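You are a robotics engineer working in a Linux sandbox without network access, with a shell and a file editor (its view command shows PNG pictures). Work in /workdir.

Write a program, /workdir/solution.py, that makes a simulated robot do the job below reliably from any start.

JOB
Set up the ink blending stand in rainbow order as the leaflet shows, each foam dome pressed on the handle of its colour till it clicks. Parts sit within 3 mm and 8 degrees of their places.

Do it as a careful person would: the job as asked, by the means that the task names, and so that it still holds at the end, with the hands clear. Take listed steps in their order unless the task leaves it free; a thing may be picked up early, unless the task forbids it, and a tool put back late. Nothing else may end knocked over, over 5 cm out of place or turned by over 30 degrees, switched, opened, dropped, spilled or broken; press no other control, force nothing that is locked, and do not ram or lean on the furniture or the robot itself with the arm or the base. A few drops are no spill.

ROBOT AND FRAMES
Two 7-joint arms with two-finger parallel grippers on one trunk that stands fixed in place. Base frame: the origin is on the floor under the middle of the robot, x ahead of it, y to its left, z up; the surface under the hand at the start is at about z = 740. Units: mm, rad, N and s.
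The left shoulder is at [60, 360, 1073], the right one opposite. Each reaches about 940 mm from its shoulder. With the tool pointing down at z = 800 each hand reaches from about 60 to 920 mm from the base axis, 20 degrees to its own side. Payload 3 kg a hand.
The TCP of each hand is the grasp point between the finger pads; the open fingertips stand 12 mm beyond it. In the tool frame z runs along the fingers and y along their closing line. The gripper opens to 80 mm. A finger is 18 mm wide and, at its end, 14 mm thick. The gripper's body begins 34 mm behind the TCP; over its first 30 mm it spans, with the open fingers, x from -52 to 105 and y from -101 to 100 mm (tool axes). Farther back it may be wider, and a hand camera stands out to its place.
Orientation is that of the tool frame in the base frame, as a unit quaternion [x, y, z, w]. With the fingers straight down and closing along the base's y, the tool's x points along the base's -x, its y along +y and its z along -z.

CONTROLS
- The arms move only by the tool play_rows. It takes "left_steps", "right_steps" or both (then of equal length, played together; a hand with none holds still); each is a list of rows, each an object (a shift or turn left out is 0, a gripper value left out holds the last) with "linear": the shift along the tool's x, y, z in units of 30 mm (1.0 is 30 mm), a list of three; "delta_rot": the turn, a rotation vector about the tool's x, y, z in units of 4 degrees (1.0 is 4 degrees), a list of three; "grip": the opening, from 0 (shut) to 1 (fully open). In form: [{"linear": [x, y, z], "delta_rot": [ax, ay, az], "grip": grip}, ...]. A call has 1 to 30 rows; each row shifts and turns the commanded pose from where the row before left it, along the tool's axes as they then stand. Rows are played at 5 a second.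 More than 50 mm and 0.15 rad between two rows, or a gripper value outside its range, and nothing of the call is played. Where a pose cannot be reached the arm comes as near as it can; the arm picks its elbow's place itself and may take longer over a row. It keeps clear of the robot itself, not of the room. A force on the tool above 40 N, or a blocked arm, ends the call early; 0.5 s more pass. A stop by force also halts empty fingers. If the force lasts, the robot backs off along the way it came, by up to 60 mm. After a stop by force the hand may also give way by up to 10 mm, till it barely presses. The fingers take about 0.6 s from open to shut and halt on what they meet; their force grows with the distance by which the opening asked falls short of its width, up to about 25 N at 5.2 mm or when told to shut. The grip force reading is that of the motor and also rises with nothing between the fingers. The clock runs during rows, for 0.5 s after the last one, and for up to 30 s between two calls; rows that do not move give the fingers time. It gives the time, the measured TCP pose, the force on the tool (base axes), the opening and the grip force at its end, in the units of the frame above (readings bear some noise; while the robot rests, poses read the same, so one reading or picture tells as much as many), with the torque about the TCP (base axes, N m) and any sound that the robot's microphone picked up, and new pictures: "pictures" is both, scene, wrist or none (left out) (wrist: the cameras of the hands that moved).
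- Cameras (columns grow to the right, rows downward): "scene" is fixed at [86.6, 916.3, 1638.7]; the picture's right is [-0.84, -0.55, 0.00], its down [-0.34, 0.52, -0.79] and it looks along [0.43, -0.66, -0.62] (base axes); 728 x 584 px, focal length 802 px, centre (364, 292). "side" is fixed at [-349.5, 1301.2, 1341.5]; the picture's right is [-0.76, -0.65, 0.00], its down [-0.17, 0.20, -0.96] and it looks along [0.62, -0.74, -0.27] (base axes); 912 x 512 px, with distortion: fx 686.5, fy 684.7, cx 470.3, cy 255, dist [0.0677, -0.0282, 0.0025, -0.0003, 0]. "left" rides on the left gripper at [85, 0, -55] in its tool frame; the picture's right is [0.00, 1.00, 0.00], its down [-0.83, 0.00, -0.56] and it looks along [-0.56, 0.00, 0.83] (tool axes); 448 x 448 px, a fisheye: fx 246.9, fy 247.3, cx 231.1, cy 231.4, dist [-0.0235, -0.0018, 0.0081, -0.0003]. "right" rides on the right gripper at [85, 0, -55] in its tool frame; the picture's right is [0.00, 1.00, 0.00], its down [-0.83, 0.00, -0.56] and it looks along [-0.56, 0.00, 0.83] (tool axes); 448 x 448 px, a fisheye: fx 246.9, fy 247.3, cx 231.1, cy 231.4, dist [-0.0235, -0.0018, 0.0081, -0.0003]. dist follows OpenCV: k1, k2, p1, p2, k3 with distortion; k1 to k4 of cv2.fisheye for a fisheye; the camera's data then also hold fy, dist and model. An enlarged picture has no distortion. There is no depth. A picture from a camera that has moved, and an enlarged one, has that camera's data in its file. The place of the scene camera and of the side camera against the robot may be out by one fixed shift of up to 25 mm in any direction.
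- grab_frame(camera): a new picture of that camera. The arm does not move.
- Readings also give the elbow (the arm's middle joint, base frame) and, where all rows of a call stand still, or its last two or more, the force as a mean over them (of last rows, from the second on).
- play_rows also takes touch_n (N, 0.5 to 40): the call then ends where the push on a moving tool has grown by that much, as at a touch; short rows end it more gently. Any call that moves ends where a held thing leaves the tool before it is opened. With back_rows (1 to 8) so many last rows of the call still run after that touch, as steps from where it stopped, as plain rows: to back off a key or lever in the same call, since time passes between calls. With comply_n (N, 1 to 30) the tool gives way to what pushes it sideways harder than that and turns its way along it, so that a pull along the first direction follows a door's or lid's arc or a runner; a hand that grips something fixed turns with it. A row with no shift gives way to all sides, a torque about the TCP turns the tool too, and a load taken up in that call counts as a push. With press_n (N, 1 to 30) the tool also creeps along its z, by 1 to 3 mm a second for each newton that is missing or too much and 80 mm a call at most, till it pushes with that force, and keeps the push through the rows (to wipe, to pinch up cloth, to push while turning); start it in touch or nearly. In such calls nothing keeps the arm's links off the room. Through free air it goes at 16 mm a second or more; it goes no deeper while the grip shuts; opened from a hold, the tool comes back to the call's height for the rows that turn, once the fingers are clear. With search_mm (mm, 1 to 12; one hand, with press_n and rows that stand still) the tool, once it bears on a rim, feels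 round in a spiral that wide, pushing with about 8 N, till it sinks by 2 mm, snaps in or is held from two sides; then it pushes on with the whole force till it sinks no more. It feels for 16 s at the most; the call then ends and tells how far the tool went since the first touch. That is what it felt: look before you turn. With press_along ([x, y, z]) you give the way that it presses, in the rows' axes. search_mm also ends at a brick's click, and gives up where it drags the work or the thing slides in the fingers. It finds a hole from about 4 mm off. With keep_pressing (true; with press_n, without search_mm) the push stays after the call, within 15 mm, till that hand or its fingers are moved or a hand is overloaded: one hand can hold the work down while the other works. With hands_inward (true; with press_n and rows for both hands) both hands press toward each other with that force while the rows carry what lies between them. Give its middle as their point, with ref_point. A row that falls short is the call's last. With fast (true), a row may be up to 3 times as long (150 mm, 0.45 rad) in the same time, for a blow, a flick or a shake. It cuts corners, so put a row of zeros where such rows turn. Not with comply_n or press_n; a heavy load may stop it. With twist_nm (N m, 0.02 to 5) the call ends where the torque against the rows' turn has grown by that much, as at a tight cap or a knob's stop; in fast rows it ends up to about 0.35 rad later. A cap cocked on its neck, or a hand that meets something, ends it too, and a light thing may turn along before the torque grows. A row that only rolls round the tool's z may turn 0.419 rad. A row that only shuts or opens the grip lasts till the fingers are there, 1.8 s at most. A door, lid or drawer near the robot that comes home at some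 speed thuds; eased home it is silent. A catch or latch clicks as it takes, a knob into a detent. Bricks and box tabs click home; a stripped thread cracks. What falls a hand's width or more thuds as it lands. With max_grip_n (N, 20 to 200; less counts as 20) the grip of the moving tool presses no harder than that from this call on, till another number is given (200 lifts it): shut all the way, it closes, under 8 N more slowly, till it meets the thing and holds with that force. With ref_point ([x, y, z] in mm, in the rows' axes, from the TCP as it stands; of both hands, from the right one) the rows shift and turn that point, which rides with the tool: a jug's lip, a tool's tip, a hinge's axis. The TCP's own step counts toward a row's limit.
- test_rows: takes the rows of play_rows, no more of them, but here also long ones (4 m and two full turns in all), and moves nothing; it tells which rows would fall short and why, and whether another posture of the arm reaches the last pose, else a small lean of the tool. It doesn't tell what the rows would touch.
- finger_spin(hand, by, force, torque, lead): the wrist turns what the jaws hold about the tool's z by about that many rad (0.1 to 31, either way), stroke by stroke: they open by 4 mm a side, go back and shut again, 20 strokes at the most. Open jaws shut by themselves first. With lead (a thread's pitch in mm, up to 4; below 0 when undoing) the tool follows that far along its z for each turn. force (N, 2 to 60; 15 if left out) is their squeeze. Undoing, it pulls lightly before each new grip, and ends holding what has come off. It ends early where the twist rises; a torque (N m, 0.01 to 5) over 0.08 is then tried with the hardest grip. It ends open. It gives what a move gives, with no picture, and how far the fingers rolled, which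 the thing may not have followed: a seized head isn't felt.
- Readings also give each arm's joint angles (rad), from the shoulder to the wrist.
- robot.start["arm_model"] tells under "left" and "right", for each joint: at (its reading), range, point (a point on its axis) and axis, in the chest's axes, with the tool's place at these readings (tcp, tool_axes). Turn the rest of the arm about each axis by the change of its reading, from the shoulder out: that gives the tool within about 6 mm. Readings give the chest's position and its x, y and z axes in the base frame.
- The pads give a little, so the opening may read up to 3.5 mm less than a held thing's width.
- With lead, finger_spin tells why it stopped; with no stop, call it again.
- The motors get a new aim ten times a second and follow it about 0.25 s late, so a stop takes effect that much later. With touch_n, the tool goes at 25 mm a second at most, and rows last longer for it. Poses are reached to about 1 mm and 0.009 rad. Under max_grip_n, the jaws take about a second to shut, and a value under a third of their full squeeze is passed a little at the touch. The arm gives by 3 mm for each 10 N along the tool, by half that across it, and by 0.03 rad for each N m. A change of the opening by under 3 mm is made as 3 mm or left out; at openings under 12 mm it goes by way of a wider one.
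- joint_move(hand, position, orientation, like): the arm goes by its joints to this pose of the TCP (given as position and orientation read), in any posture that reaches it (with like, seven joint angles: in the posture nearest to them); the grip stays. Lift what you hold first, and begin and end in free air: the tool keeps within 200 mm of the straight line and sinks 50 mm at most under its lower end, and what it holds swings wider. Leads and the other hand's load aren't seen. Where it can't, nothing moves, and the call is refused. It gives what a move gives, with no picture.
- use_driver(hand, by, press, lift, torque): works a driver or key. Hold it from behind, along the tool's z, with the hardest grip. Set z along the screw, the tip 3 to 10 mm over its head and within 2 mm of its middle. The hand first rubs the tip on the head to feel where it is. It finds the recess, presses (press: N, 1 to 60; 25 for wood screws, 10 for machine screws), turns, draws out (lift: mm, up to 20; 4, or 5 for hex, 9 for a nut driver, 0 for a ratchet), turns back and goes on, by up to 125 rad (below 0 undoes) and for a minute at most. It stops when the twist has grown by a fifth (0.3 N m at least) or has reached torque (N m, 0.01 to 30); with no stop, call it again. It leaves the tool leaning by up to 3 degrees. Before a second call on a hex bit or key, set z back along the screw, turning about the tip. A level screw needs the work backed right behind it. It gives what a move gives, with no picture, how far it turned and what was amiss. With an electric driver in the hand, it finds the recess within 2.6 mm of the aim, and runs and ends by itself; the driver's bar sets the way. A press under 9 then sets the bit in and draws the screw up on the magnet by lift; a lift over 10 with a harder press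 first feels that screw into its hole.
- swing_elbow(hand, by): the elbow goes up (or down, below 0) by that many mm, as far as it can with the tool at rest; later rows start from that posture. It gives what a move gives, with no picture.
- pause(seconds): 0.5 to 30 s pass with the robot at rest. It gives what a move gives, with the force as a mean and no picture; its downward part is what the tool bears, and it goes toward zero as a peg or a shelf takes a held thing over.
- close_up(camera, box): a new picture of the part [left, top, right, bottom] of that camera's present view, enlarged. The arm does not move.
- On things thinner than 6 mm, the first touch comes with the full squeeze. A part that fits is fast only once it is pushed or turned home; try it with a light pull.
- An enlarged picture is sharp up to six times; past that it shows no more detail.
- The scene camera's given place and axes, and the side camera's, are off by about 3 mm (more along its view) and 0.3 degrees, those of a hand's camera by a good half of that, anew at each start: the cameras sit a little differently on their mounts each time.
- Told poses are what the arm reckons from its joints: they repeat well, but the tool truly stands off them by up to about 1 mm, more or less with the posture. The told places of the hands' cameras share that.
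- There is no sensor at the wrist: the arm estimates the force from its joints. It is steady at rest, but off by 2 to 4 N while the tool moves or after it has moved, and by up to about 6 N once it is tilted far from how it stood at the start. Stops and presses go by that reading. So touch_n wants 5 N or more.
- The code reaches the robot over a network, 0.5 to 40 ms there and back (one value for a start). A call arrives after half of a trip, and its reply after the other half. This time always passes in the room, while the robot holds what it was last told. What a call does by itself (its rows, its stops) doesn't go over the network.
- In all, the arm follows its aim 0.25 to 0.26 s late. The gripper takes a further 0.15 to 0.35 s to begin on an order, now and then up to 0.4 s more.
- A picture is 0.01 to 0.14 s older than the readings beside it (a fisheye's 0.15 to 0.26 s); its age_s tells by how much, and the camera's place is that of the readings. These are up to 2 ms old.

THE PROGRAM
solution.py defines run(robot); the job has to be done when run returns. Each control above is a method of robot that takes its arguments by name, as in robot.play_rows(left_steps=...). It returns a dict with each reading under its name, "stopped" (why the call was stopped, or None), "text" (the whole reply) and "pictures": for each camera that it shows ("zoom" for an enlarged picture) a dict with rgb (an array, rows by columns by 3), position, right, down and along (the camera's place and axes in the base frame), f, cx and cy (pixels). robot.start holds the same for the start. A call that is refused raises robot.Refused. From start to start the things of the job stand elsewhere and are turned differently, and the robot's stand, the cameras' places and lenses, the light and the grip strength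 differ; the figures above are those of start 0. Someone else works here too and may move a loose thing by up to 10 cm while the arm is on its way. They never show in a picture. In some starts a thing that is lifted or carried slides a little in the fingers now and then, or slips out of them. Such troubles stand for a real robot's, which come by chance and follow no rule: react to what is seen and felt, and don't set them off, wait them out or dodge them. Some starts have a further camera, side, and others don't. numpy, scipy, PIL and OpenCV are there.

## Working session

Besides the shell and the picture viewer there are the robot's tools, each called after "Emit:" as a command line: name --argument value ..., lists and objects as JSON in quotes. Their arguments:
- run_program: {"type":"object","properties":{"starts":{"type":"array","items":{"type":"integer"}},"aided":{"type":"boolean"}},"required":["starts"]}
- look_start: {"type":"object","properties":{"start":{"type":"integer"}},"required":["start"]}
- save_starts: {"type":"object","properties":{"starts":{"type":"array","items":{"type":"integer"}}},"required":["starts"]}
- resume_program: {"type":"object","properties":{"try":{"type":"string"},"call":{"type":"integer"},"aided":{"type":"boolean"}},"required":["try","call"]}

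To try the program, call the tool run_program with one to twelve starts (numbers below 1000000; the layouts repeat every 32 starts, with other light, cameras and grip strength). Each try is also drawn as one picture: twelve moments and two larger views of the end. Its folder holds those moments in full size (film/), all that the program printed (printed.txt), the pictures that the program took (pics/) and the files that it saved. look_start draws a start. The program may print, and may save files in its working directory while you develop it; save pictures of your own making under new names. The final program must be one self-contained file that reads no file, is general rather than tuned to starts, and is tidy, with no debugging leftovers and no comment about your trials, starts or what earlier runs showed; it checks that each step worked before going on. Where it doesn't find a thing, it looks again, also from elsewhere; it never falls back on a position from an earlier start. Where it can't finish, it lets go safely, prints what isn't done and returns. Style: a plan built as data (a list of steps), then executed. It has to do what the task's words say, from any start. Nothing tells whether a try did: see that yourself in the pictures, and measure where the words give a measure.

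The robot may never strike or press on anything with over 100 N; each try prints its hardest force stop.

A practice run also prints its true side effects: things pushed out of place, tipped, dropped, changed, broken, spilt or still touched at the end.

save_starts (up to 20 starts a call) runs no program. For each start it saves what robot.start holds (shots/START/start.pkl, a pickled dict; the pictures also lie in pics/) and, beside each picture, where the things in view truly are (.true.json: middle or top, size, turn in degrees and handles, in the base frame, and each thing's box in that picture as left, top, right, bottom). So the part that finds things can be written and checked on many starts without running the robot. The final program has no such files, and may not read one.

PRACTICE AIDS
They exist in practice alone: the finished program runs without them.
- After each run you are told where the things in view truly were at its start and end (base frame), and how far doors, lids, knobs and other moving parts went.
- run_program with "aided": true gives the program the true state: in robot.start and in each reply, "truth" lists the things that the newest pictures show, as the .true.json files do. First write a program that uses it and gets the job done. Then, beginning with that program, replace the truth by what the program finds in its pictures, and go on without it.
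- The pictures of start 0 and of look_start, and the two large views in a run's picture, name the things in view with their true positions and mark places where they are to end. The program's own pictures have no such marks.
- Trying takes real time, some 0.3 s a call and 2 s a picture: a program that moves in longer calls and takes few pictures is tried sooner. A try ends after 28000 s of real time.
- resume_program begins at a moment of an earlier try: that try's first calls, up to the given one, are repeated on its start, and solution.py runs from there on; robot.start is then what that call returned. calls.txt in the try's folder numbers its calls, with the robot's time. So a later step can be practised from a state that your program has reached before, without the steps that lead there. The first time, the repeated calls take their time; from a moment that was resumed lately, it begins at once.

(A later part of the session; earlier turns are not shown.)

```bash
cd /workdir && cat src/60_job.py
```

```text
# ---------------------------------------------------------------- the job

# Where the hands stop to look over the table: x, y of the left, y of the right, z, outward lean in degrees.
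SWEEP = ((470, 350, -250, 1030, 0), (600, 350, -250, 1030, 0), (720, 350, -250, 1000, 18),
         (720, 50, -540, 1000, 18), (600, 50, -540, 1030, 0), (470, 50, -540, 1030, 0))
HIGH, LOW = 90.0, 30.0                              # heights over a grasp from which the part is looked at
RIM = {"ink": 8.0, "handle": 20.0, "dome": 6.5}     # how deep a part goes into or onto its seat
FINE = (3, 2, 1.2, 0.8)


@dataclass
class Load:
    """A part in an arm's fingers, with the tool's pose in its frame and where it was taken."""
    arm: Arm
    part: Part
    hold: np.ndarray
    taken: np.ndarray

    @property
    def pose(self):
        return self.arm.pose @ np.linalg.inv(self.hold)

    def lumps(self):
        return replace(self.part, pose=self.pose).lumps(1.06)


class Job:
    def __init__(self, robot):
        self.robot, self.readings = robot, dict(robot.start)
        self.arms = [Arm(robot, side, self.readings) for side in ("left", "right")]
        self.world = World()
        self.load = None

    # ------------------------------------------------------------ getting about

    def route(self, arm, target):
        """Waypoints to a pose: up, in from the leaflet and the wall, across, out again and down."""
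        here = arm.pose
        if alike(at_height(here, 0), at_height(target, 0), 30, 20):
            level = max(here[2, 3], target[2, 3])
            return [at_height(here, level), at_height(target, level), target]
        ends = [at_height(pose, max(pose[2, 3], CRUISE)) for pose in (here, target)]
        return [ends[0], *[self.inside(arm, end) for end in ends], ends[1], target]

    def inside(self, arm, pose):
        """The nearest pose in which the hand hangs straight down and is free to turn."""
        x, y, z = pose[:3, 3]
        foot = arm.shoulder * [1, 1, 0]
        span = np.array([min(x, self.world.leaflet[0, 3] - 110), max(y, self.world.right_wall + 150), 0]) - foot
        return frame(foot + span * min(1, 760 / np.linalg.norm(span)) + Z * z, attitude(np.zeros(3), arm.yaw(pose)))

    def travel(self, arm, target, opening=None):
        self.make_way_for(arm)
        arm.go(*self.route(arm, target), opening=opening)

    def make_way_for(self, arm):
        for other in self.arms:
            if other is not arm and not alike(other.pose, other.rest, 10, 10):
                other.go(*self.route(other, other.rest), opening=80)

    def first_in_reach(self, options):
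        """The best option that the arm can really get to, or None."""
        failed = []
        for option in options:
            if len(failed) < 14 and not any(f.arm is option.arm and alike(f.pose, option.pose, 4, 9) for f in failed):
                self.make_way_for(option.arm)
                if option.arm.can_follow(self.route(option.arm, option.pose)):
                    return option
                note("    out of reach:", describe(option))  # dev
                failed.append(option)
        return None

    # ------------------------------------------------------------ looking

    def sweep(self, wanted=(), shift=0.0):
        """Pictures of the whole table, with enlarged ones of what might be the wanted parts."""
        views = []
        for x, left, right, z, lean in SWEEP:
            goals = [frame((x - shift, y + shift, z), attitude(-Y * lean * DEG, 0)) for y in (left, right)]
            count = max(len(arm.line(arm.pose, goal)) for arm, goal in zip(self.arms, goals))
            steps = {arm.side + "_steps": rows_between([arm.pose] + arm.line(arm.pose, goal, count=count))
                     + [{"grip": 1.0}] * 2 for arm, goal in zip(self.arms, goals)}
            reply = self.robot.play_rows(pictures="wrist", **steps)
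            self.readings.update(reply)
            for arm in self.arms:
                arm.last_view = arm.view(reply["pictures"][arm.side])
                views.append((arm, arm.last_view))
                views += [(arm, arm.look_closely(point, 70)) for point in self.strange_patches(arm.last_view, wanted)]
        return views

    def strange_patches(self, view, wanted):
        """Places of the nearest patches in the wanted colours that nothing known accounts for."""
        if not wanted:
            return []
        known = [lump for part in self.world.others() for lump in part.lumps(1.3)]
        mask = np.max([view.mask(part.colour) for part in wanted], 0) * view.clear_of(known)
        _, _, stats, centres = cv2.connectedComponentsWithStats(cv2.dilate(np.uint8(mask > 0.5), np.ones((5, 5))))
        rays = [view.ray(centre) for centre, area in zip(centres[1:], stats[1:, 4]) if 90 < area < 5000]
        points = [view.eye + ray * (TABLE + 20 - view.eye[2]) / ray[2] for ray in rays if ray[2] < -0.55]
        points = [point for point in points if not self.world.behind_leaflet(point)]
        return sorted(points, key=lambda point: np.linalg.norm(point - view.eye))[:2]

    def survey(self):
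        """Calibrate the hands' cameras and find the room, the stand and the parts."""
        shots = self.sweep()
        for arm in self.arms:
            own = [view for taker, view in shots if taker is arm]
            arm.white = table_white([view.picture for view in own])
            arm.offset = camera_offset([View(v.picture, v.tool, v.opening, np.zeros(3), arm.white) for v in own])
        views = [View(view.picture, view.tool, view.opening, arm.offset, arm.white) for arm, view in shots]
        self.world.find_room(views)
        for shift in (40, -25, None):
            if self.world.find_stand(views):
                break
            if shift is None:
                raise Setback("the stand is not to be seen")
            views = [view for _, view in self.sweep(shift=shift)]
        self.world.find_parts(self.world.parts, views)
        for part in self.world.others():
            part.done = self.is_seated(part, 6, 16)  # dev

    def hunt(self, part):
        """Look for a lost part: around where it last was, and then all over the table."""
        if part.last_place is not None:
            arm = min(self.arms, key=lambda arm: np.linalg.norm(part.last_place - arm.shoulder))
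            self.travel(arm, self.inside(arm, frame((*part.last_place[:2], 990), DOWN)), 80)
            view = arm.look()
            views = [view] + [arm.look_closely(point, 70) for point in self.strange_patches(view, [part])]
            self.world.find_parts([part], views, upset=True)
        for shift in (0, 40):
            if part.pose is None:
                self.park()
                wanted = [p for p in self.world.parts if p.pose is None]
                self.world.find_parts(wanted, [view for _, view in self.sweep(wanted, shift)], upset=True)
        if part.pose is None:
            raise Setback(f"the {part} is not to be seen")
        note("    hunted", part, r1(part.pose[:3, 3]), "tilt", r1(tilt_of(part.pose) / DEG), part.dbg[1][:3])  # dev

    def refit(self, part, view, pose=None):
        """Fit a part near a pose in one view; returns the pose and its support."""
        pose = part.pose if pose is None else pose
        middle = carry(pose, part.shape.middle)
        cover = self.world.cover(view, middle, but=part)
        best = fit(part.shape, part.colour, pose, [view], (3,) + FINE, LOOSE, cover)
        if best[1] < 0.85:
            start = search(part.shape, part.colour, [pose], middle, 14, [view])
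            best = max(best, fit(part.shape, part.colour, start, [view], (5, 4) + FINE, LOOSE, cover),
                       key=lambda result: result[1])
        return best

    def observe(self, arm, part):
        """Take the part's pose from an enlarged picture; if it is not there, from a search of the wide one."""
        view = arm.look_closely(part.middle, 55)
        pose, support = self.refit(part, view)
        note("    seen", part, r1(pose[:3, 3]), "tilt", r1(tilt_of(pose) / DEG), "sup", r1(support, 2), "moved", r1(apart(pose, part.pose)))  # dev
        if support < 0.6:
            part.last_place = part.middle
            self.world.find_parts([part], [view, arm.look()], upset=True)
            if part.pose is None:
                self.hunt(part)
            return False
        part.pose = levelled(pose, 7 if part.kind == "dome" else 2.5)
        return True

    def check_around(self, view, point, but):
        """Find the loose parts near a point again if the view does not show them where they were."""
        for other in self.world.others(but):
            if not other.done and np.linalg.norm(other.middle - point) < 240 and view.sees(other.middle):
                if sample(cv2.dilate(view.mask(other.colour), np.ones((7, 7))), view.project(other.middle)[None, None]) < 0.5:
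                    last = other.pose
                    self.world.find_parts([other], [view], upset=True)
                    note("    neighbour", other, r1(last[:3, 3]), "->", None if other.pose is None else r1(other.pose[:3, 3]))  # dev
                    other.pose = last if other.pose is None else other.pose

    def check_stand(self, view, point, lumps, reaches):
        """Fit the stand in a view in which these lumps and the parts may hide some of it."""
        cover = lumps + [lump for other in self.world.others() for lump in other.lumps(1.08)
                         if np.linalg.norm(other.middle - point) < 330]
        pose, support = fit(SHAPES["stand"], "stand", self.world.stand, [view], reaches, FLAT, cover)
        note("    stand", r1(pose[:3, 3] - self.world.stand[:3, 3]), "sup", r1(support, 2))  # dev
        if support > 0.45:
            self.world.move_stand(pose)
        return support > 0.45

    def check_hold(self, view=None):
        """See how the held part sits in the fingers; foam is narrowed to their opening."""
        arm, part = self.load.arm, self.load.part
        view = view or arm.look_closely(carry(self.load.pose, part.shape.middle), 50)
        grip = GRIPS[part.kind]
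        squash = np.diag([1, min(arm.width / grip.width, 1) if grip.squeeze else 1, 1, 1])
        support, pose = 0.0, None
        for slide, pitch, reaches in ((0, 0, FINE), (0, 0, (8, 6, 4) + FINE), (7, 0, (5,) + FINE),
                                      *[(3, pitch, (8, 6, 4) + FINE) for pitch in (-20, 20, -40, 40)]):
            if support < 0.7:
                start = view.tool @ squash @ frame(Z * slide, turn(Y * pitch * DEG)) @ np.linalg.inv(self.load.hold)
                found, its_support = fit(part.shape, part.colour, start, [view], reaches, LOOSE, held=True)
                if its_support >= support:
                    support, pose = its_support, found
        inside = np.linalg.inv(view.tool @ squash) @ pose
        note("    hold", r1(inside[:3, 3]), "axis", r1(inside[:2, 2] / DEG), "was", r1(np.linalg.inv(self.load.hold)[:3, 3]), "sup", r1(support, 2), "w", arm.width)  # dev
        if support < 0.4:
            between = view.project(carry(view.tool, grid(np.arange(-6, 7, 3), np.arange(-6, 7, 3), [6])[:, :, 0]))
            if arm.width < 12 or grip.squeeze and sample(view.mask(part.colour), between).mean() < 0.2:
                self.load = None
            raise Setback(f"the {part} is not in the fingers as it should be")
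        self.load.hold = np.linalg.inv(frame(inside[:3, 3], Rotation.from_matrix(inside[:3, :3]).as_matrix()))

    def is_seated(self, part, distance, degrees):
        error = np.linalg.inv(self.world.seat(part)) @ part.pose
        yaw = abs(wrap(4 * np.arctan2(error[1, 0], error[0, 0]))) / 4 if part.kind == "ink" else 0
        return np.linalg.norm(error[:3, 3]) < distance and max(tilt_of(error), yaw) < degrees * DEG

    # ------------------------------------------------------------ handling

    def choose_grasp(self, part, direct):
        option = self.first_in_reach(Planner(self.world, self.arms, part).grasps(direct))
        if option is None:
            raise Setback(f"there is no way to take the {part}")
        note("    grasp", describe(option))  # dev
        return option

    def approach(self, part, direct):
        """Bring the open hand just over the part, looking at it from high up and from near; returns the grasp."""
        option = self.choose_grasp(part, direct)
        for _ in range(5):
            arm, aimed = option.arm, option.pose
            self.travel(arm, shifted(aimed, Z * HIGH), option.opening)
            self.check_around(arm.look(), part.middle, part)
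            sure = self.observe(arm, part)
            option = self.choose_grasp(part, direct)
            if sure and option.arm is arm and alike(option.pose, aimed, 30, 25):
                self.travel(arm, shifted(option.pose, Z * LOW), option.opening)
                before = part.pose
                sure = self.observe(arm, part) and alike(before, part.pose, 6, 10)
                grasp = sure and Planner(self.world, self.arms, part).follow(option, part.pose @ np.linalg.inv(before))
                if grasp:
                    return grasp
                self.rise()
                option = self.choose_grasp(part, direct)
        raise Setback(f"the {part} cannot be made out well")

    def pick(self, part, direct):
        """Take a part and lift it; tells whether it is held the way that its seat needs."""
        grasp = self.approach(part, direct)
        arm = grasp.arm
        part.misses.append(grasp.pose)
        arm.settle(shifted(grasp.pose, Z * (LOW - 6)))
        if arm.feel(grasp.pose) > 2.5:
            raise Setback(f"the fingers met something on their way to the {part}")
        note("    at grasp", r1(arm.pose[:3, 3] - grasp.pose[:3, 3]))  # dev
        arm.grip(GRIPS[part.kind].squeeze)
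        note("    shut", arm.width, self.readings[arm.side + "_grasp_force"])  # dev
        if arm.width < 12:
            raise Setback(f"the fingers missed the {part}")
        self.load = Load(arm, part, np.linalg.inv(part.pose) @ arm.pose, arm.pose)
        part.pose, part.last_place = None, part.middle
        arm.go(*[shifted(arm.pose, Z * up) for up in (5, 12, 22, 40)], at_height(arm.pose, CRUISE))
        self.check_hold()
        part.misses.pop()
        return grasp.direct

    def choose_place(self, ways):
        """The best pose for the tool out of those that a method of the planner gives, or None."""
        arm = self.load.arm
        costs, poses = ways(Planner(self.world, self.arms, self.load.part), arm, self.load.hold)
        costs = costs + effort(arm, poses)
        option = self.first_in_reach([Option(costs[k], arm, poses[k]) for k in np.argsort(costs)])
        note("    place", option and describe(option))  # dev
        return option and option.pose

    def let_go(self):
        arm, part = self.load.arm, self.load.part
        part.pose, self.load = self.load.pose, None
        arm.grip(max(arm.width, GRIPS[part.kind].width) + 8)
        arm.go(*[shifted(arm.pose, Z * up) for up in (5, 12, 24, 44)])

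    def put_down(self, pose):
        """Set the held part down where this pose of the tool brings it."""
        arm, goal = self.load.arm, pose @ np.linalg.inv(self.load.hold)
        self.travel(arm, shifted(pose, Z * 30))
        self.check_hold()
        corrected = goal @ self.load.hold
        if not alike(corrected, pose, 12, 15):
            raise Setback(f"the {self.load.part} has slid in the fingers")
        arm.go(shifted(corrected, Z * 12), stride=10)
        arm.feel(shifted(corrected, -Z * 0.5), stride=2.5)
        self.let_go()

    def line_up(self, pose):
        """Hover over the seat till one picture shows the held part and its seat lined up; returns the tool's goal."""
        arm, part, world = self.load.arm, self.load.part, self.world
        hover = RIM[part.kind] + 24
        self.travel(arm, shifted(pose, Z * (hover + 15)))
        if not self.check_stand(arm.look(), world.seat(part)[:3, 3], self.load.lumps(), (8, 5, 3, 2, 1.5)):
            raise Setback("the stand is not where it was")
        for attempt in range(5):
            pose = self.choose_place(Planner.seatings)
            if pose is None:
                break
            seat = world.seat(part)
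            over = shifted(pose, Z * (seat[2, 3] + hover - (pose @ np.linalg.inv(self.load.hold))[2, 3]))
            if attempt and alike(over, arm.pose, 3, 2.5):
                return pose
            self.travel(arm, over)
            view = arm.look_closely(seat[:3, 3] + Z * hover / 2, 62)
            self.check_hold(view)
            self.check_seat(view)
        raise Setback(f"the {part} cannot be lined up with its seat")

    def check_seat(self, view):
        """Fit what the held part goes into or onto."""
        part, world = self.load.part, self.world
        if part.kind != "dome":
            if not self.check_stand(view, world.seat(part)[:3, 3], self.load.lumps(), FINE):
                raise Setback("the stand cannot be made out")
            return
        handle = world.part("handle", part.colour)
        cover = self.load.lumps() + world.cover(view, handle.middle, but=handle)
        pose, support = fit(handle.shape, part.colour, handle.pose, [view], FINE, LOOSE, cover)
        note("    handle", r1(carry(np.linalg.inv(world.seat(handle)) @ pose, [[0, 0, 0], [0, 0, 62]])), "sup", r1(support, 2))  # dev
        if support < 0.5:
            raise Setback(f"the {handle} cannot be made out")
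        handle.pose = pose

    def insert(self, pose):
        """Put the held part in its seat and check how it sits."""
        arm, part = self.load.arm, self.load.part
        pose = self.line_up(pose)
        seat = self.world.seat(part)
        arm.settle(at_height(pose, (seat @ self.load.hold)[2, 3] + RIM[part.kind] + 3))
        note("    over rim", r1(arm.pose[:3, 3] - pose[:3, 3]))  # dev
        arm.clicked = False
        if part.kind == "dome":
            press_dome(self, arm, pose)  # dev
        else:
            arm.feel(pose, stride=2.5)
        note("    in seat", r1(arm.pose[:3, 3] - pose[:3, 3]), "F", self.readings[arm.side + "_wrist_force"], "click", arm.clicked, "w", arm.width)  # dev
        self.let_go()
        view = arm.look_closely(carry(seat, part.shape.middle), 62)
        part.pose, support = self.refit(part, view, seat)
        self.check_stand(view, seat[:3, 3], [], FINE)
        part.done = support > 0.6 and self.is_seated(part, 3, 6) and (arm.clicked or part.kind != "dome")
        note("    result", part.done, r1((np.linalg.inv(self.world.seat(part)) @ part.pose)[:3, 3]), "tilt", r1(tilt_of(part.pose) / DEG), "sup", r1(support, 2))  # dev

    def deliver(self, direct):
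        """Bring the held part to its seat or, if that cannot be, to a better place."""
        ways = [(Planner.seatings, self.insert)] * direct + [(Planner.standings, self.put_down), (Planner.layings, self.put_down)]
        for rated, act in ways:
            pose = self.choose_place(rated)
            if pose is not None:
                return act(pose)
        raise Setback(f"there is no place for the {self.load.part} as it is held")

    def rise(self):
        for arm in self.arms:
            if arm.pose[2, 3] < CRUISE - 5:
                arm.go(at_height(arm.pose, CRUISE))

    def recover(self, setback):
        """After a setback: raise the hands, and set down what is still held."""
        for attempt in range(4):
            print(f"Setback: {setback}")
            if self.load and (isinstance(setback, Slip) or self.load.arm.width < 12):
                self.load.part.last_place, self.load = self.load.arm.pose[:3, 3], None
            try:
                self.rise()
                if self.load and attempt < 2:
                    self.deliver(False)
                elif self.load:
                    self.travel(self.load.arm, shifted(self.load.taken, Z * 30))
                    self.load.arm.feel(self.load.taken)
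                    self.let_go()
                return
            except Setback as further:
                setback = further

    # ------------------------------------------------------------ steps

    def seat(self, kind, colour):
        part = self.world.part(kind, colour)
        for _ in range(4):
            if not part.done:
                note(part, "t", self.readings["time"], "real", round(_time.time() - T0))  # dev
                try:
                    if part.pose is None:
                        self.hunt(part)
                    self.deliver(self.pick(part, True))
                except Setback as setback:
                    self.recover(setback)

    def park(self):
        for arm in self.arms:
            if not alike(arm.pose, arm.rest, 10, 10):
                arm.go(*self.route(arm, arm.rest), opening=80)


def build_plan():
    return [("survey",)] + [("seat", kind, colour) for kind in SEATS for colour in RAINBOW] + [("park",)]


def run(robot):
    job = Job(robot)
    for step, *arguments in build_plan():
        getattr(job, step)(*arguments)
    left = [str(part) for part in job.world.parts if not part.done]
    print("Not done: " + ", ".join(left) if left else "All parts are in their places.")
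```

```bash
cd /workdir && cat src/00_head.py src/10_shapes.py src/40_arm.py
```

```text
"""Set up the ink blending stand: inks into the pockets, handles into the holes, domes onto the handles.

Lengths are in mm, angles in rad, and a pose is a 4 x 4 matrix in the base frame.
"""
from dataclasses import dataclass, field, replace
from functools import cached_property
from itertools import product

import cv2
import numpy as np
from scipy.spatial.transform import Rotation

TABLE = 740.0
RAINBOW = ("red", "orange", "yellow", "green", "blue", "purple")
X, Y, Z = np.eye(3)
DOWN = np.diag([-1.0, 1.0, -1.0])
DEG = np.pi / 180


class Setback(Exception):
    """An attempt did not work out; the step is to be tried again from what is seen then."""


class Slip(Setback):
    """A held part has left the fingers."""


# ---------------------------------------------------------------- geometry

def unit(v):
    return v / (np.linalg.norm(v, axis=-1, keepdims=True) + 1e-12)


def turn(vector):
    return Rotation.from_rotvec(vector).as_matrix()


def turn_between(first, second):
    """Rotation vector, in base axes, that takes one orientation to another."""
    return Rotation.from_matrix(second[:3, :3] @ first[:3, :3].T).as_rotvec()


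def swing(a, b):
    """Rotation vector of the least turn that takes direction a to direction b."""
    axis = np.cross(a, b)
    size = np.linalg.norm(axis)
    return (axis / size if size > 1e-9 else X) * np.arctan2(size, np.dot(a, b))


def wrap(angle):
    return (angle + np.pi) % (2 * np.pi) - np.pi


def frame(place=(0, 0, 0), axes=np.eye(3)):
    pose = np.eye(4)
    pose[:3, :3], pose[:3, 3] = axes, place
    return pose


def shifted(pose, by):
    return frame(pose[:3, 3] + by, pose[:3, :3])


def at_height(pose, z):
    return shifted(pose, Z * (z - pose[2, 3]))


def carry(pose, points):
    return np.asarray(points, float) @ pose[:3, :3].T + pose[:3, 3]


def tilt_of(pose):
    return np.arccos(np.clip(pose[2, 2], -1, 1))


def apart(first, second):
    return np.linalg.norm(first[:3, 3] - second[:3, 3])


def alike(first, second, distance, degrees):
    return apart(first, second) < distance and np.linalg.norm(turn_between(first, second)) < degrees * DEG


def levelled(pose, degrees):
    """The pose set upright if it tilts less than this."""
    upright = frame(pose[:3, 3], turn(swing(pose[:3, 2], Z)) @ pose[:3, :3])
    return upright if tilt_of(pose) < degrees * DEG else pose


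def grid(*axes):
    return np.stack(np.meshgrid(*axes, indexing="ij"), -1).astype(float)


def box_skin(low, high, spacing):
    """Points on the surface of a box."""
    points = grid(*[np.linspace(a, b, int(np.ceil((b - a) / spacing)) + 1) for a, b in zip(low, high)])
    points = points.reshape(-1, 3)
    return points[(np.isclose(points, low) | np.isclose(points, high)).any(1)]


def box_depth(points, low, high):
    """How deep points lie in a box; below 0 outside."""
    return np.minimum(points - low, high - points).min(-1)


# ---------------------------------------------------------------- shapes

class Shape:
    """A body, described by the edges that a camera can see of it.

    An edge sample lies between two faces. It is seen where the body's outline runs through it or,
    if it is `lasting`, whenever one of its faces is turned to the camera. At a `coloured` edge the
    body's colour ends in the direction `outward`; the other edges show by contrast alone.
    """
    RAY_STEPS = np.geomspace(0.8, 70, 18)[:, None]

    def __init__(self, depth, lumps):
        self.depth = depth
        self.lumps = lumps
        self.skin = np.concatenate(lumps)
        self.middle = (self.skin.min(0) + self.skin.max(0)) / 2
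        self.samples = np.zeros((0, 17))

    def add(self, points, along, faces, outward=None, coloured=True):
        lasting = outward is not None
        columns = [points, along, *faces, outward if lasting else np.add(*faces), [lasting, coloured]]
        block = np.hstack([np.broadcast_to(c, (len(points), np.shape(c)[-1])) for c in columns])
        self.samples = np.vstack([self.samples, block])

    def add_line(self, start, end, faces, spacing=3.0, **kind):
        count = max(1, round(np.linalg.norm(np.subtract(end, start)) / spacing))
        share = (np.arange(count)[:, None] + 0.5) / count
        self.add(start + share * np.subtract(end, start), np.subtract(end, start), faces, **kind)

    def add_circle(self, centre, radius, faces, outward=None, coloured=True):
        """Faces and outward direction are given as (radial, axial) pairs."""
        count = max(20, round(2.6 * radius))
        radial = turn(np.outer(np.arange(count) * 2 * np.pi / count, Z)) @ X
        faces = [radial * r + Z * z for r, z in faces]
        outward = None if outward is None else radial * outward[0] + Z * outward[1]
        self.add(centre + radial * radius, np.cross(Z, radial), faces, outward, coloured)

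    def edges(self, pose, eye):
        """Points of the edges seen from `eye`, their normals across the line of sight, and their kind."""
        local_eye = carry(np.linalg.inv(pose), eye)
        sight = self.samples[:, :3] - local_eye
        first, second = ((self.samples[:, k:k + 3] * sight).sum(1) < 0 for k in (6, 9))
        rows = self.samples[np.where(self.samples[:, 15] > 0, first | second, first != second)]
        points, along, lasting, coloured = rows[:, :3], rows[:, 3:6], rows[:, 15] > 0, rows[:, 16] > 0
        ray = unit(points - local_eye)
        across = unit(np.cross(along, ray))
        side = np.sign((across * rows[:, 12:15]).sum(1))[:, None]
        march = ray[:, None] * self.RAY_STEPS
        hidden = (self.depth(points[:, None] - march) > 0.3).any(1)
        backed = (self.depth((points + across * side)[:, None] + march) > 0).any(1)
        seen = ~hidden & ~(backed & coloured & ~lasting)
        points = carry(pose, points[seen])
        normals = unit(np.cross(along[seen] @ pose[:3, :3].T, points - eye)) * side[seen]
        return points, normals, coloured[seen]


def lathe(profile, white):
    """A turned body from its (radius, height) profile; `white` lists the stretches without colour."""
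    profile = np.array(profile, float)
    runs = unit(np.diff(profile, axis=0))
    normals = runs[:, ::-1] * [1, -1]
    heights = profile[1:-1, 1] + 1e-4 * np.arange(len(profile) - 2)

    def depth(points):
        z = points[..., 2]
        wall = np.interp(z, heights, profile[1:-1, 0]) - np.hypot(points[..., 0], points[..., 1])
        return np.minimum(wall, np.minimum(z, profile[-1, 1] - z))

    def radial(count, offset=0.0):
        return turn(np.outer((np.arange(count) + offset) * 2 * np.pi / count, Z)) @ X

    lumps = [np.concatenate([radial(32) * r + Z * z for r, z in np.linspace(a, b, 4)])
             for a, b in zip(profile, profile[1:])]
    shape = Shape(depth, lumps)
    for k, (start, end) in enumerate(zip(profile, profile[1:])):
        coloured = k not in white
        count = round(np.linalg.norm(end - start) / 2.5) if abs(normals[k, 1]) < 0.99 else 0
        faces = [radial(48, half) * normals[k, 0] + Z * normals[k, 1] for half in (-0.5, 0.5)]
        for share in (np.arange(count) + 0.5) / max(count, 1):
            r, z = start + share * (end - start)
            shape.add(radial(48) * r + Z * z, radial(48) * runs[k, 0] + Z * runs[k, 1], faces, coloured=coloured)
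        if k and coloured == (k - 1 not in white):
            shape.add_circle(Z * start[1], start[0], normals[k - 1:k + 1], coloured=coloured)
        elif k:
            outward = (runs[k - 1] + runs[k]) * (-1 if coloured else 1)
            shape.add_circle(Z * start[1], start[0], normals[k - 1:k + 1], outward)
    return shape


def quarter_turns():
    return [turn(Z * k * np.pi / 2) for k in range(4)]


def ink_shape(half=18.0, height=24.15, bevel=2.0, label=15.0):
    low, high = np.array([-half, -half, 0]), np.array([half, half, height])
    shape = Shape(lambda points: box_depth(points, low, high) - 0.3, [box_skin(low, high, 4)])
    inner = half - bevel
    for quarter in quarter_turns():
        out, side = quarter[:, 0], quarter[:, 1]
        bottom, top = out * inner + Z * bevel, out * inner + Z * (height - bevel)
        for start, end, a, b in ((bottom - side * inner, bottom + side * inner, out, -Z),
                                 (top - side * inner, top + side * inner, out, Z),
                                 (bottom + side * inner, top + side * inner, out, side)):
            fan = [a * np.cos(t) + b * np.sin(t) for t in np.linspace(0, np.pi / 2, 4)]
            for faces in zip(fan, fan[1:]):
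                bulge = unit(np.add(*faces)) * bevel
                shape.add_line(start + bulge, end + bulge, faces)
        corner = out * label + Z * height
        shape.add_line(corner - side * label, corner + side * label, (Z, Z), outward=-out)
    return shape


def stand_shape(length=164.75, width=64.85, step=-1.85, low=17.9, high=28.0,
                hole_y=34.0, hole_r=10.52, pocket_y=-34.0, pocket=18.8, pitch=52.0):
    blocks = [np.array([[-length, -width, 0], [length, width, low]]),
              np.array([[-length, step, 0], [length, width, high]])]
    shape = Shape(lambda points: np.maximum(*[box_depth(points, *block) for block in blocks]),
                  [box_skin(*block, 8) for block in blocks])
    section = np.array([[0, -width, 0], [0, width, 0], [0, width, high], [0, step, high],
                        [0, step, low], [0, -width, low]])
    for before, corner, after in zip(np.roll(section, 1, 0), section, np.roll(section, -1, 0)):
        face_before, face = unit(np.cross(corner - before, X)), unit(np.cross(after - corner, X))
        lines = [(corner - X * length, corner + X * length, (face_before, face))]
        lines += [(corner + end * length, after + end * length, (face, end)) for end in (X, -X)]
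        for start, end, faces in lines:
            shape.add_line(start, end, faces, 6)
            if min(start[2], end[2]) > 0 and max(f[2] for f in faces) > 0.5:
                shape.add_line(start, end, faces, 6, outward=np.add(*faces), coloured=False)
    for x in (np.arange(6) - 2.5) * pitch:
        shape.add_circle(np.array([x, hole_y, high]), hole_r, [(0, 1), (0, 1)], (1, 0), coloured=False)
        for quarter in quarter_turns():
            middle, side = quarter[:, 0] * pocket + [x, pocket_y, low], quarter[:, 1] * (pocket - 2)
            shape.add_line(middle - side, middle + side, (Z, Z), 4, outward=quarter[:, 0], coloured=False)
    return shape


def board_shape(rails=()):
    half, rail = np.array([109.5, 112, 0]), np.array([17, 100, 0])
    blocks = [np.array([-half, half + Z * 9])] + [X * x + np.array([-rail, rail + Z * 24.5]) for x in rails]
    shape = Shape(lambda points: np.max([box_depth(points, *block) for block in blocks], 0),
                  [box_skin(*block, 8) for block in blocks])
    for quarter, (z, face) in product(quarter_turns(), ((0, -Z), (9, Z))):
        out, side = quarter[:, 0], quarter[:, 1]
        shape.add_line((out - side) * half + Z * z, (out + side) * half + Z * z, (out, face), 6)
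    for x, y in product(rails, (-68, 0, 68)):
        shape.add_circle(np.array([x, y, 24.5]), 10.5, [(0, 1), (0, 1)], (1, 0), coloured=False)
    return shape


RAILS = (10.5, 73.5)
SHAPES = {
    "stand": stand_shape(), "board": board_shape(), "rack": board_shape(RAILS), "ink": ink_shape(),
    "handle": lathe([(0, 0), (8.35, 0), (9.64, 1.1), (9.91, 24), (7.41, 35.3), (7.97, 43.3), (15.77, 50.5),
                     (15.77, 61.75), (15.52, 62), (6.06, 62), (6.06, 67.1), (4.7, 68.5), (0, 68.5)], white=(9, 10, 11)),
    "dome": lathe([(0, 0), (15.83, 0), (15.83, 7.18), (15.9, 13.9), (13.4, 18.9), (7.5, 22), (0.5, 23), (0, 23)],
                  white=(0, 1)),
}

# ---------------------------------------------------------------- the arms

CRUISE = 915.0
CAMERA = np.array([85.0, 0, -55])
STILL = [{"linear": [0, 0, 0]}] * 2


def attitude(lean, yaw):
    """Axes of a tool that hangs down, is turned by `yaw` and then leant by a rotation vector."""
    return turn(lean) @ turn(Z * yaw) @ DOWN


def rows_between(poses):
    steps = [np.linalg.inv(first) @ second for first, second in zip(poses, poses[1:])]
    return [{"linear": (step[:3, 3] / 30).tolist(),
             "delta_rot": (Rotation.from_matrix(step[:3, :3]).as_rotvec() / (4 * DEG)).tolist()} for step in steps]


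class Arm:
    """One arm with its gripper and camera; `readings` is shared by both arms."""

    def __init__(self, robot, side, readings):
        self.robot, self.side, self.readings = robot, side, readings
        self.sign = 1 if side == "left" else -1
        self.shoulder = np.array([60, self.sign * 360, 1073])
        self.rest = frame((400, self.sign * 480, 1030), DOWN)
        self.offset, self.white = np.zeros(3), np.ones(3)
        self.last_view = None
        self.clicked = False

    @property
    def pose(self):
        return frame(self.readings[self.side + "_position"],
                     Rotation.from_quat(self.readings[self.side + "_orientation"]).as_matrix())

    @property
    def width(self):
        return self.readings[self.side + "_width"]

    def wrist(self, poses):
        """Where the forearm ends for these tool poses."""
        along = poses[..., :3, 2]
        flange = poses[..., :3, 3] - 207 * along
        return flange + 88 * unit(np.cross(np.cross(along, self.shoulder - flange), along))

    def bend(self, poses):
        """About how far the tool is bent down from the line of the forearm."""
        span = self.wrist(poses) - self.shoulder
        length, outward = np.linalg.norm(span, axis=-1), unit(span * [1, 1, 0])
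        at_wrist = np.arccos(np.clip((393 ** 2 + length ** 2 - 327 ** 2) / (2 * 393 * length), -1, 1))
        forearm = at_wrist + 12 * DEG - np.arcsin(span[..., 2] / length)
        return np.arctan2(-poses[..., 2, 2], (poses[..., :3, 2] * outward).sum(-1)) - forearm

    def bearing(self, place):
        return np.arctan2(place[..., 1] - self.shoulder[1], place[..., 0] - self.shoulder[0])

    def roll(self, poses):
        """The turn of the last joint from the middle of its range."""
        x, z = poses[..., :3, 0], poses[..., :3, 2]
        level = x + (z - Z) * (x[..., 2] / (1 - z[..., 2]))[..., None]
        return wrap(np.arctan2(-level[..., 1], -level[..., 0]) - self.bearing(poses[..., :3, 3]) + self.sign * 45 * DEG)

    def yaw(self, pose):
        return self.roll(pose) + self.bearing(pose[:3, 3]) - self.sign * 45 * DEG

    def line(self, start, end, stride=45.0, angle=0.13, count=1):
        """Poses from one pose to another, turning the way that the last joint can go."""
        leans = [swing(-Z, pose[:3, 2]) for pose in (start, end)]
        yaws = [self.yaw(pose) for pose in (start, end)]
        turning = np.linalg.norm(leans[1] - leans[0]) + abs(yaws[1] - yaws[0])
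        count = max(count, int(np.ceil(max(apart(start, end) / stride, turning / angle))))
        return [frame(start[:3, 3] + t * (end[:3, 3] - start[:3, 3]),
                      attitude(leans[0] + t * (leans[1] - leans[0]), yaws[0] + t * (yaws[1] - yaws[0])))
                for t in np.arange(1, count + 1) / count]

    def path(self, waypoints, **pace):
        poses = [self.pose]
        for waypoint in waypoints:
            poses += self.line(poses[-1], waypoint, **pace)
        return poses

    def can_follow(self, waypoints):
        rows = rows_between(self.path(waypoints, stride=400, angle=0.6))
        return "every row is in reach" in self.robot.test_rows(**{self.side + "_steps": rows})

    def play(self, rows, **options):
        """Play any number of rows; returns why they were stopped, if they were."""
        for first in range(0, len(rows), 30):
            reply = self.robot.play_rows(**{self.side + "_steps": rows[first:first + 30]}, **options)
            self.readings.update(reply)
            self.clicked |= "click" in reply.get("heard", "")
            note_reply(self, reply)  # dev
            if reply["stopped"]:
                return reply["stopped"]
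        return None

    def go(self, *waypoints, opening=None, stride=45.0):
        rows = rows_between(self.path(waypoints, stride=stride)) + STILL
        if opening is not None:
            rows[0]["grip"] = opening / 80
        stopped = self.play(rows)
        if stopped and "left the tool" in stopped:
            raise Slip(f"a part has slipped from the {self.side} hand")
        if stopped or apart(self.pose, waypoints[-1]) > 8:
            raise Setback(f"the {self.side} arm did not get there: {stopped or 'out of reach'}")

    def settle(self, target):
        """Go to a pose and take out what is left over sideways."""
        for _ in range(4):
            self.go(target, stride=15)
            if np.linalg.norm((self.pose - target)[:2, 3]) < 0.35:
                return

    def feel(self, target, force=6, stride=3.0):
        """Go slowly till the target or a touch; returns how far above the target the hand ended."""
        self.play(rows_between(self.path([target], stride=stride)), touch_n=force)
        return self.pose[2, 3] - target[2, 3]

    def grip(self, opening):
        """Open or shut; foam that gives way can end the call early, so it is repeated."""
        for _ in range(3):
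            if not self.play([{"grip": opening / 80}]):
                return

    def view(self, picture):
        return View(picture, self.pose, self.width, self.offset, self.white)

    def look(self):
        self.last_view = self.view(self.robot.grab_frame(camera=self.side)["pictures"][self.side])
        return self.last_view

    def look_closely(self, point, radius):
        """An enlarged picture of a ball around a point."""
        lens = self.last_view
        point = carry(lens.tool @ np.linalg.inv(self.pose), point)
        half = min(lens.focal[0] * np.arctan2(radius, np.linalg.norm(point - lens.eye)), 150)
        middle = np.clip(lens.project(point), half, len(lens.rgb) - half)
        box = [round(float(edge)) for edge in (*(middle - half), *(middle + half))]
        return self.view(self.robot.close_up(camera=self.side, box=box)["pictures"]["zoom"])
```

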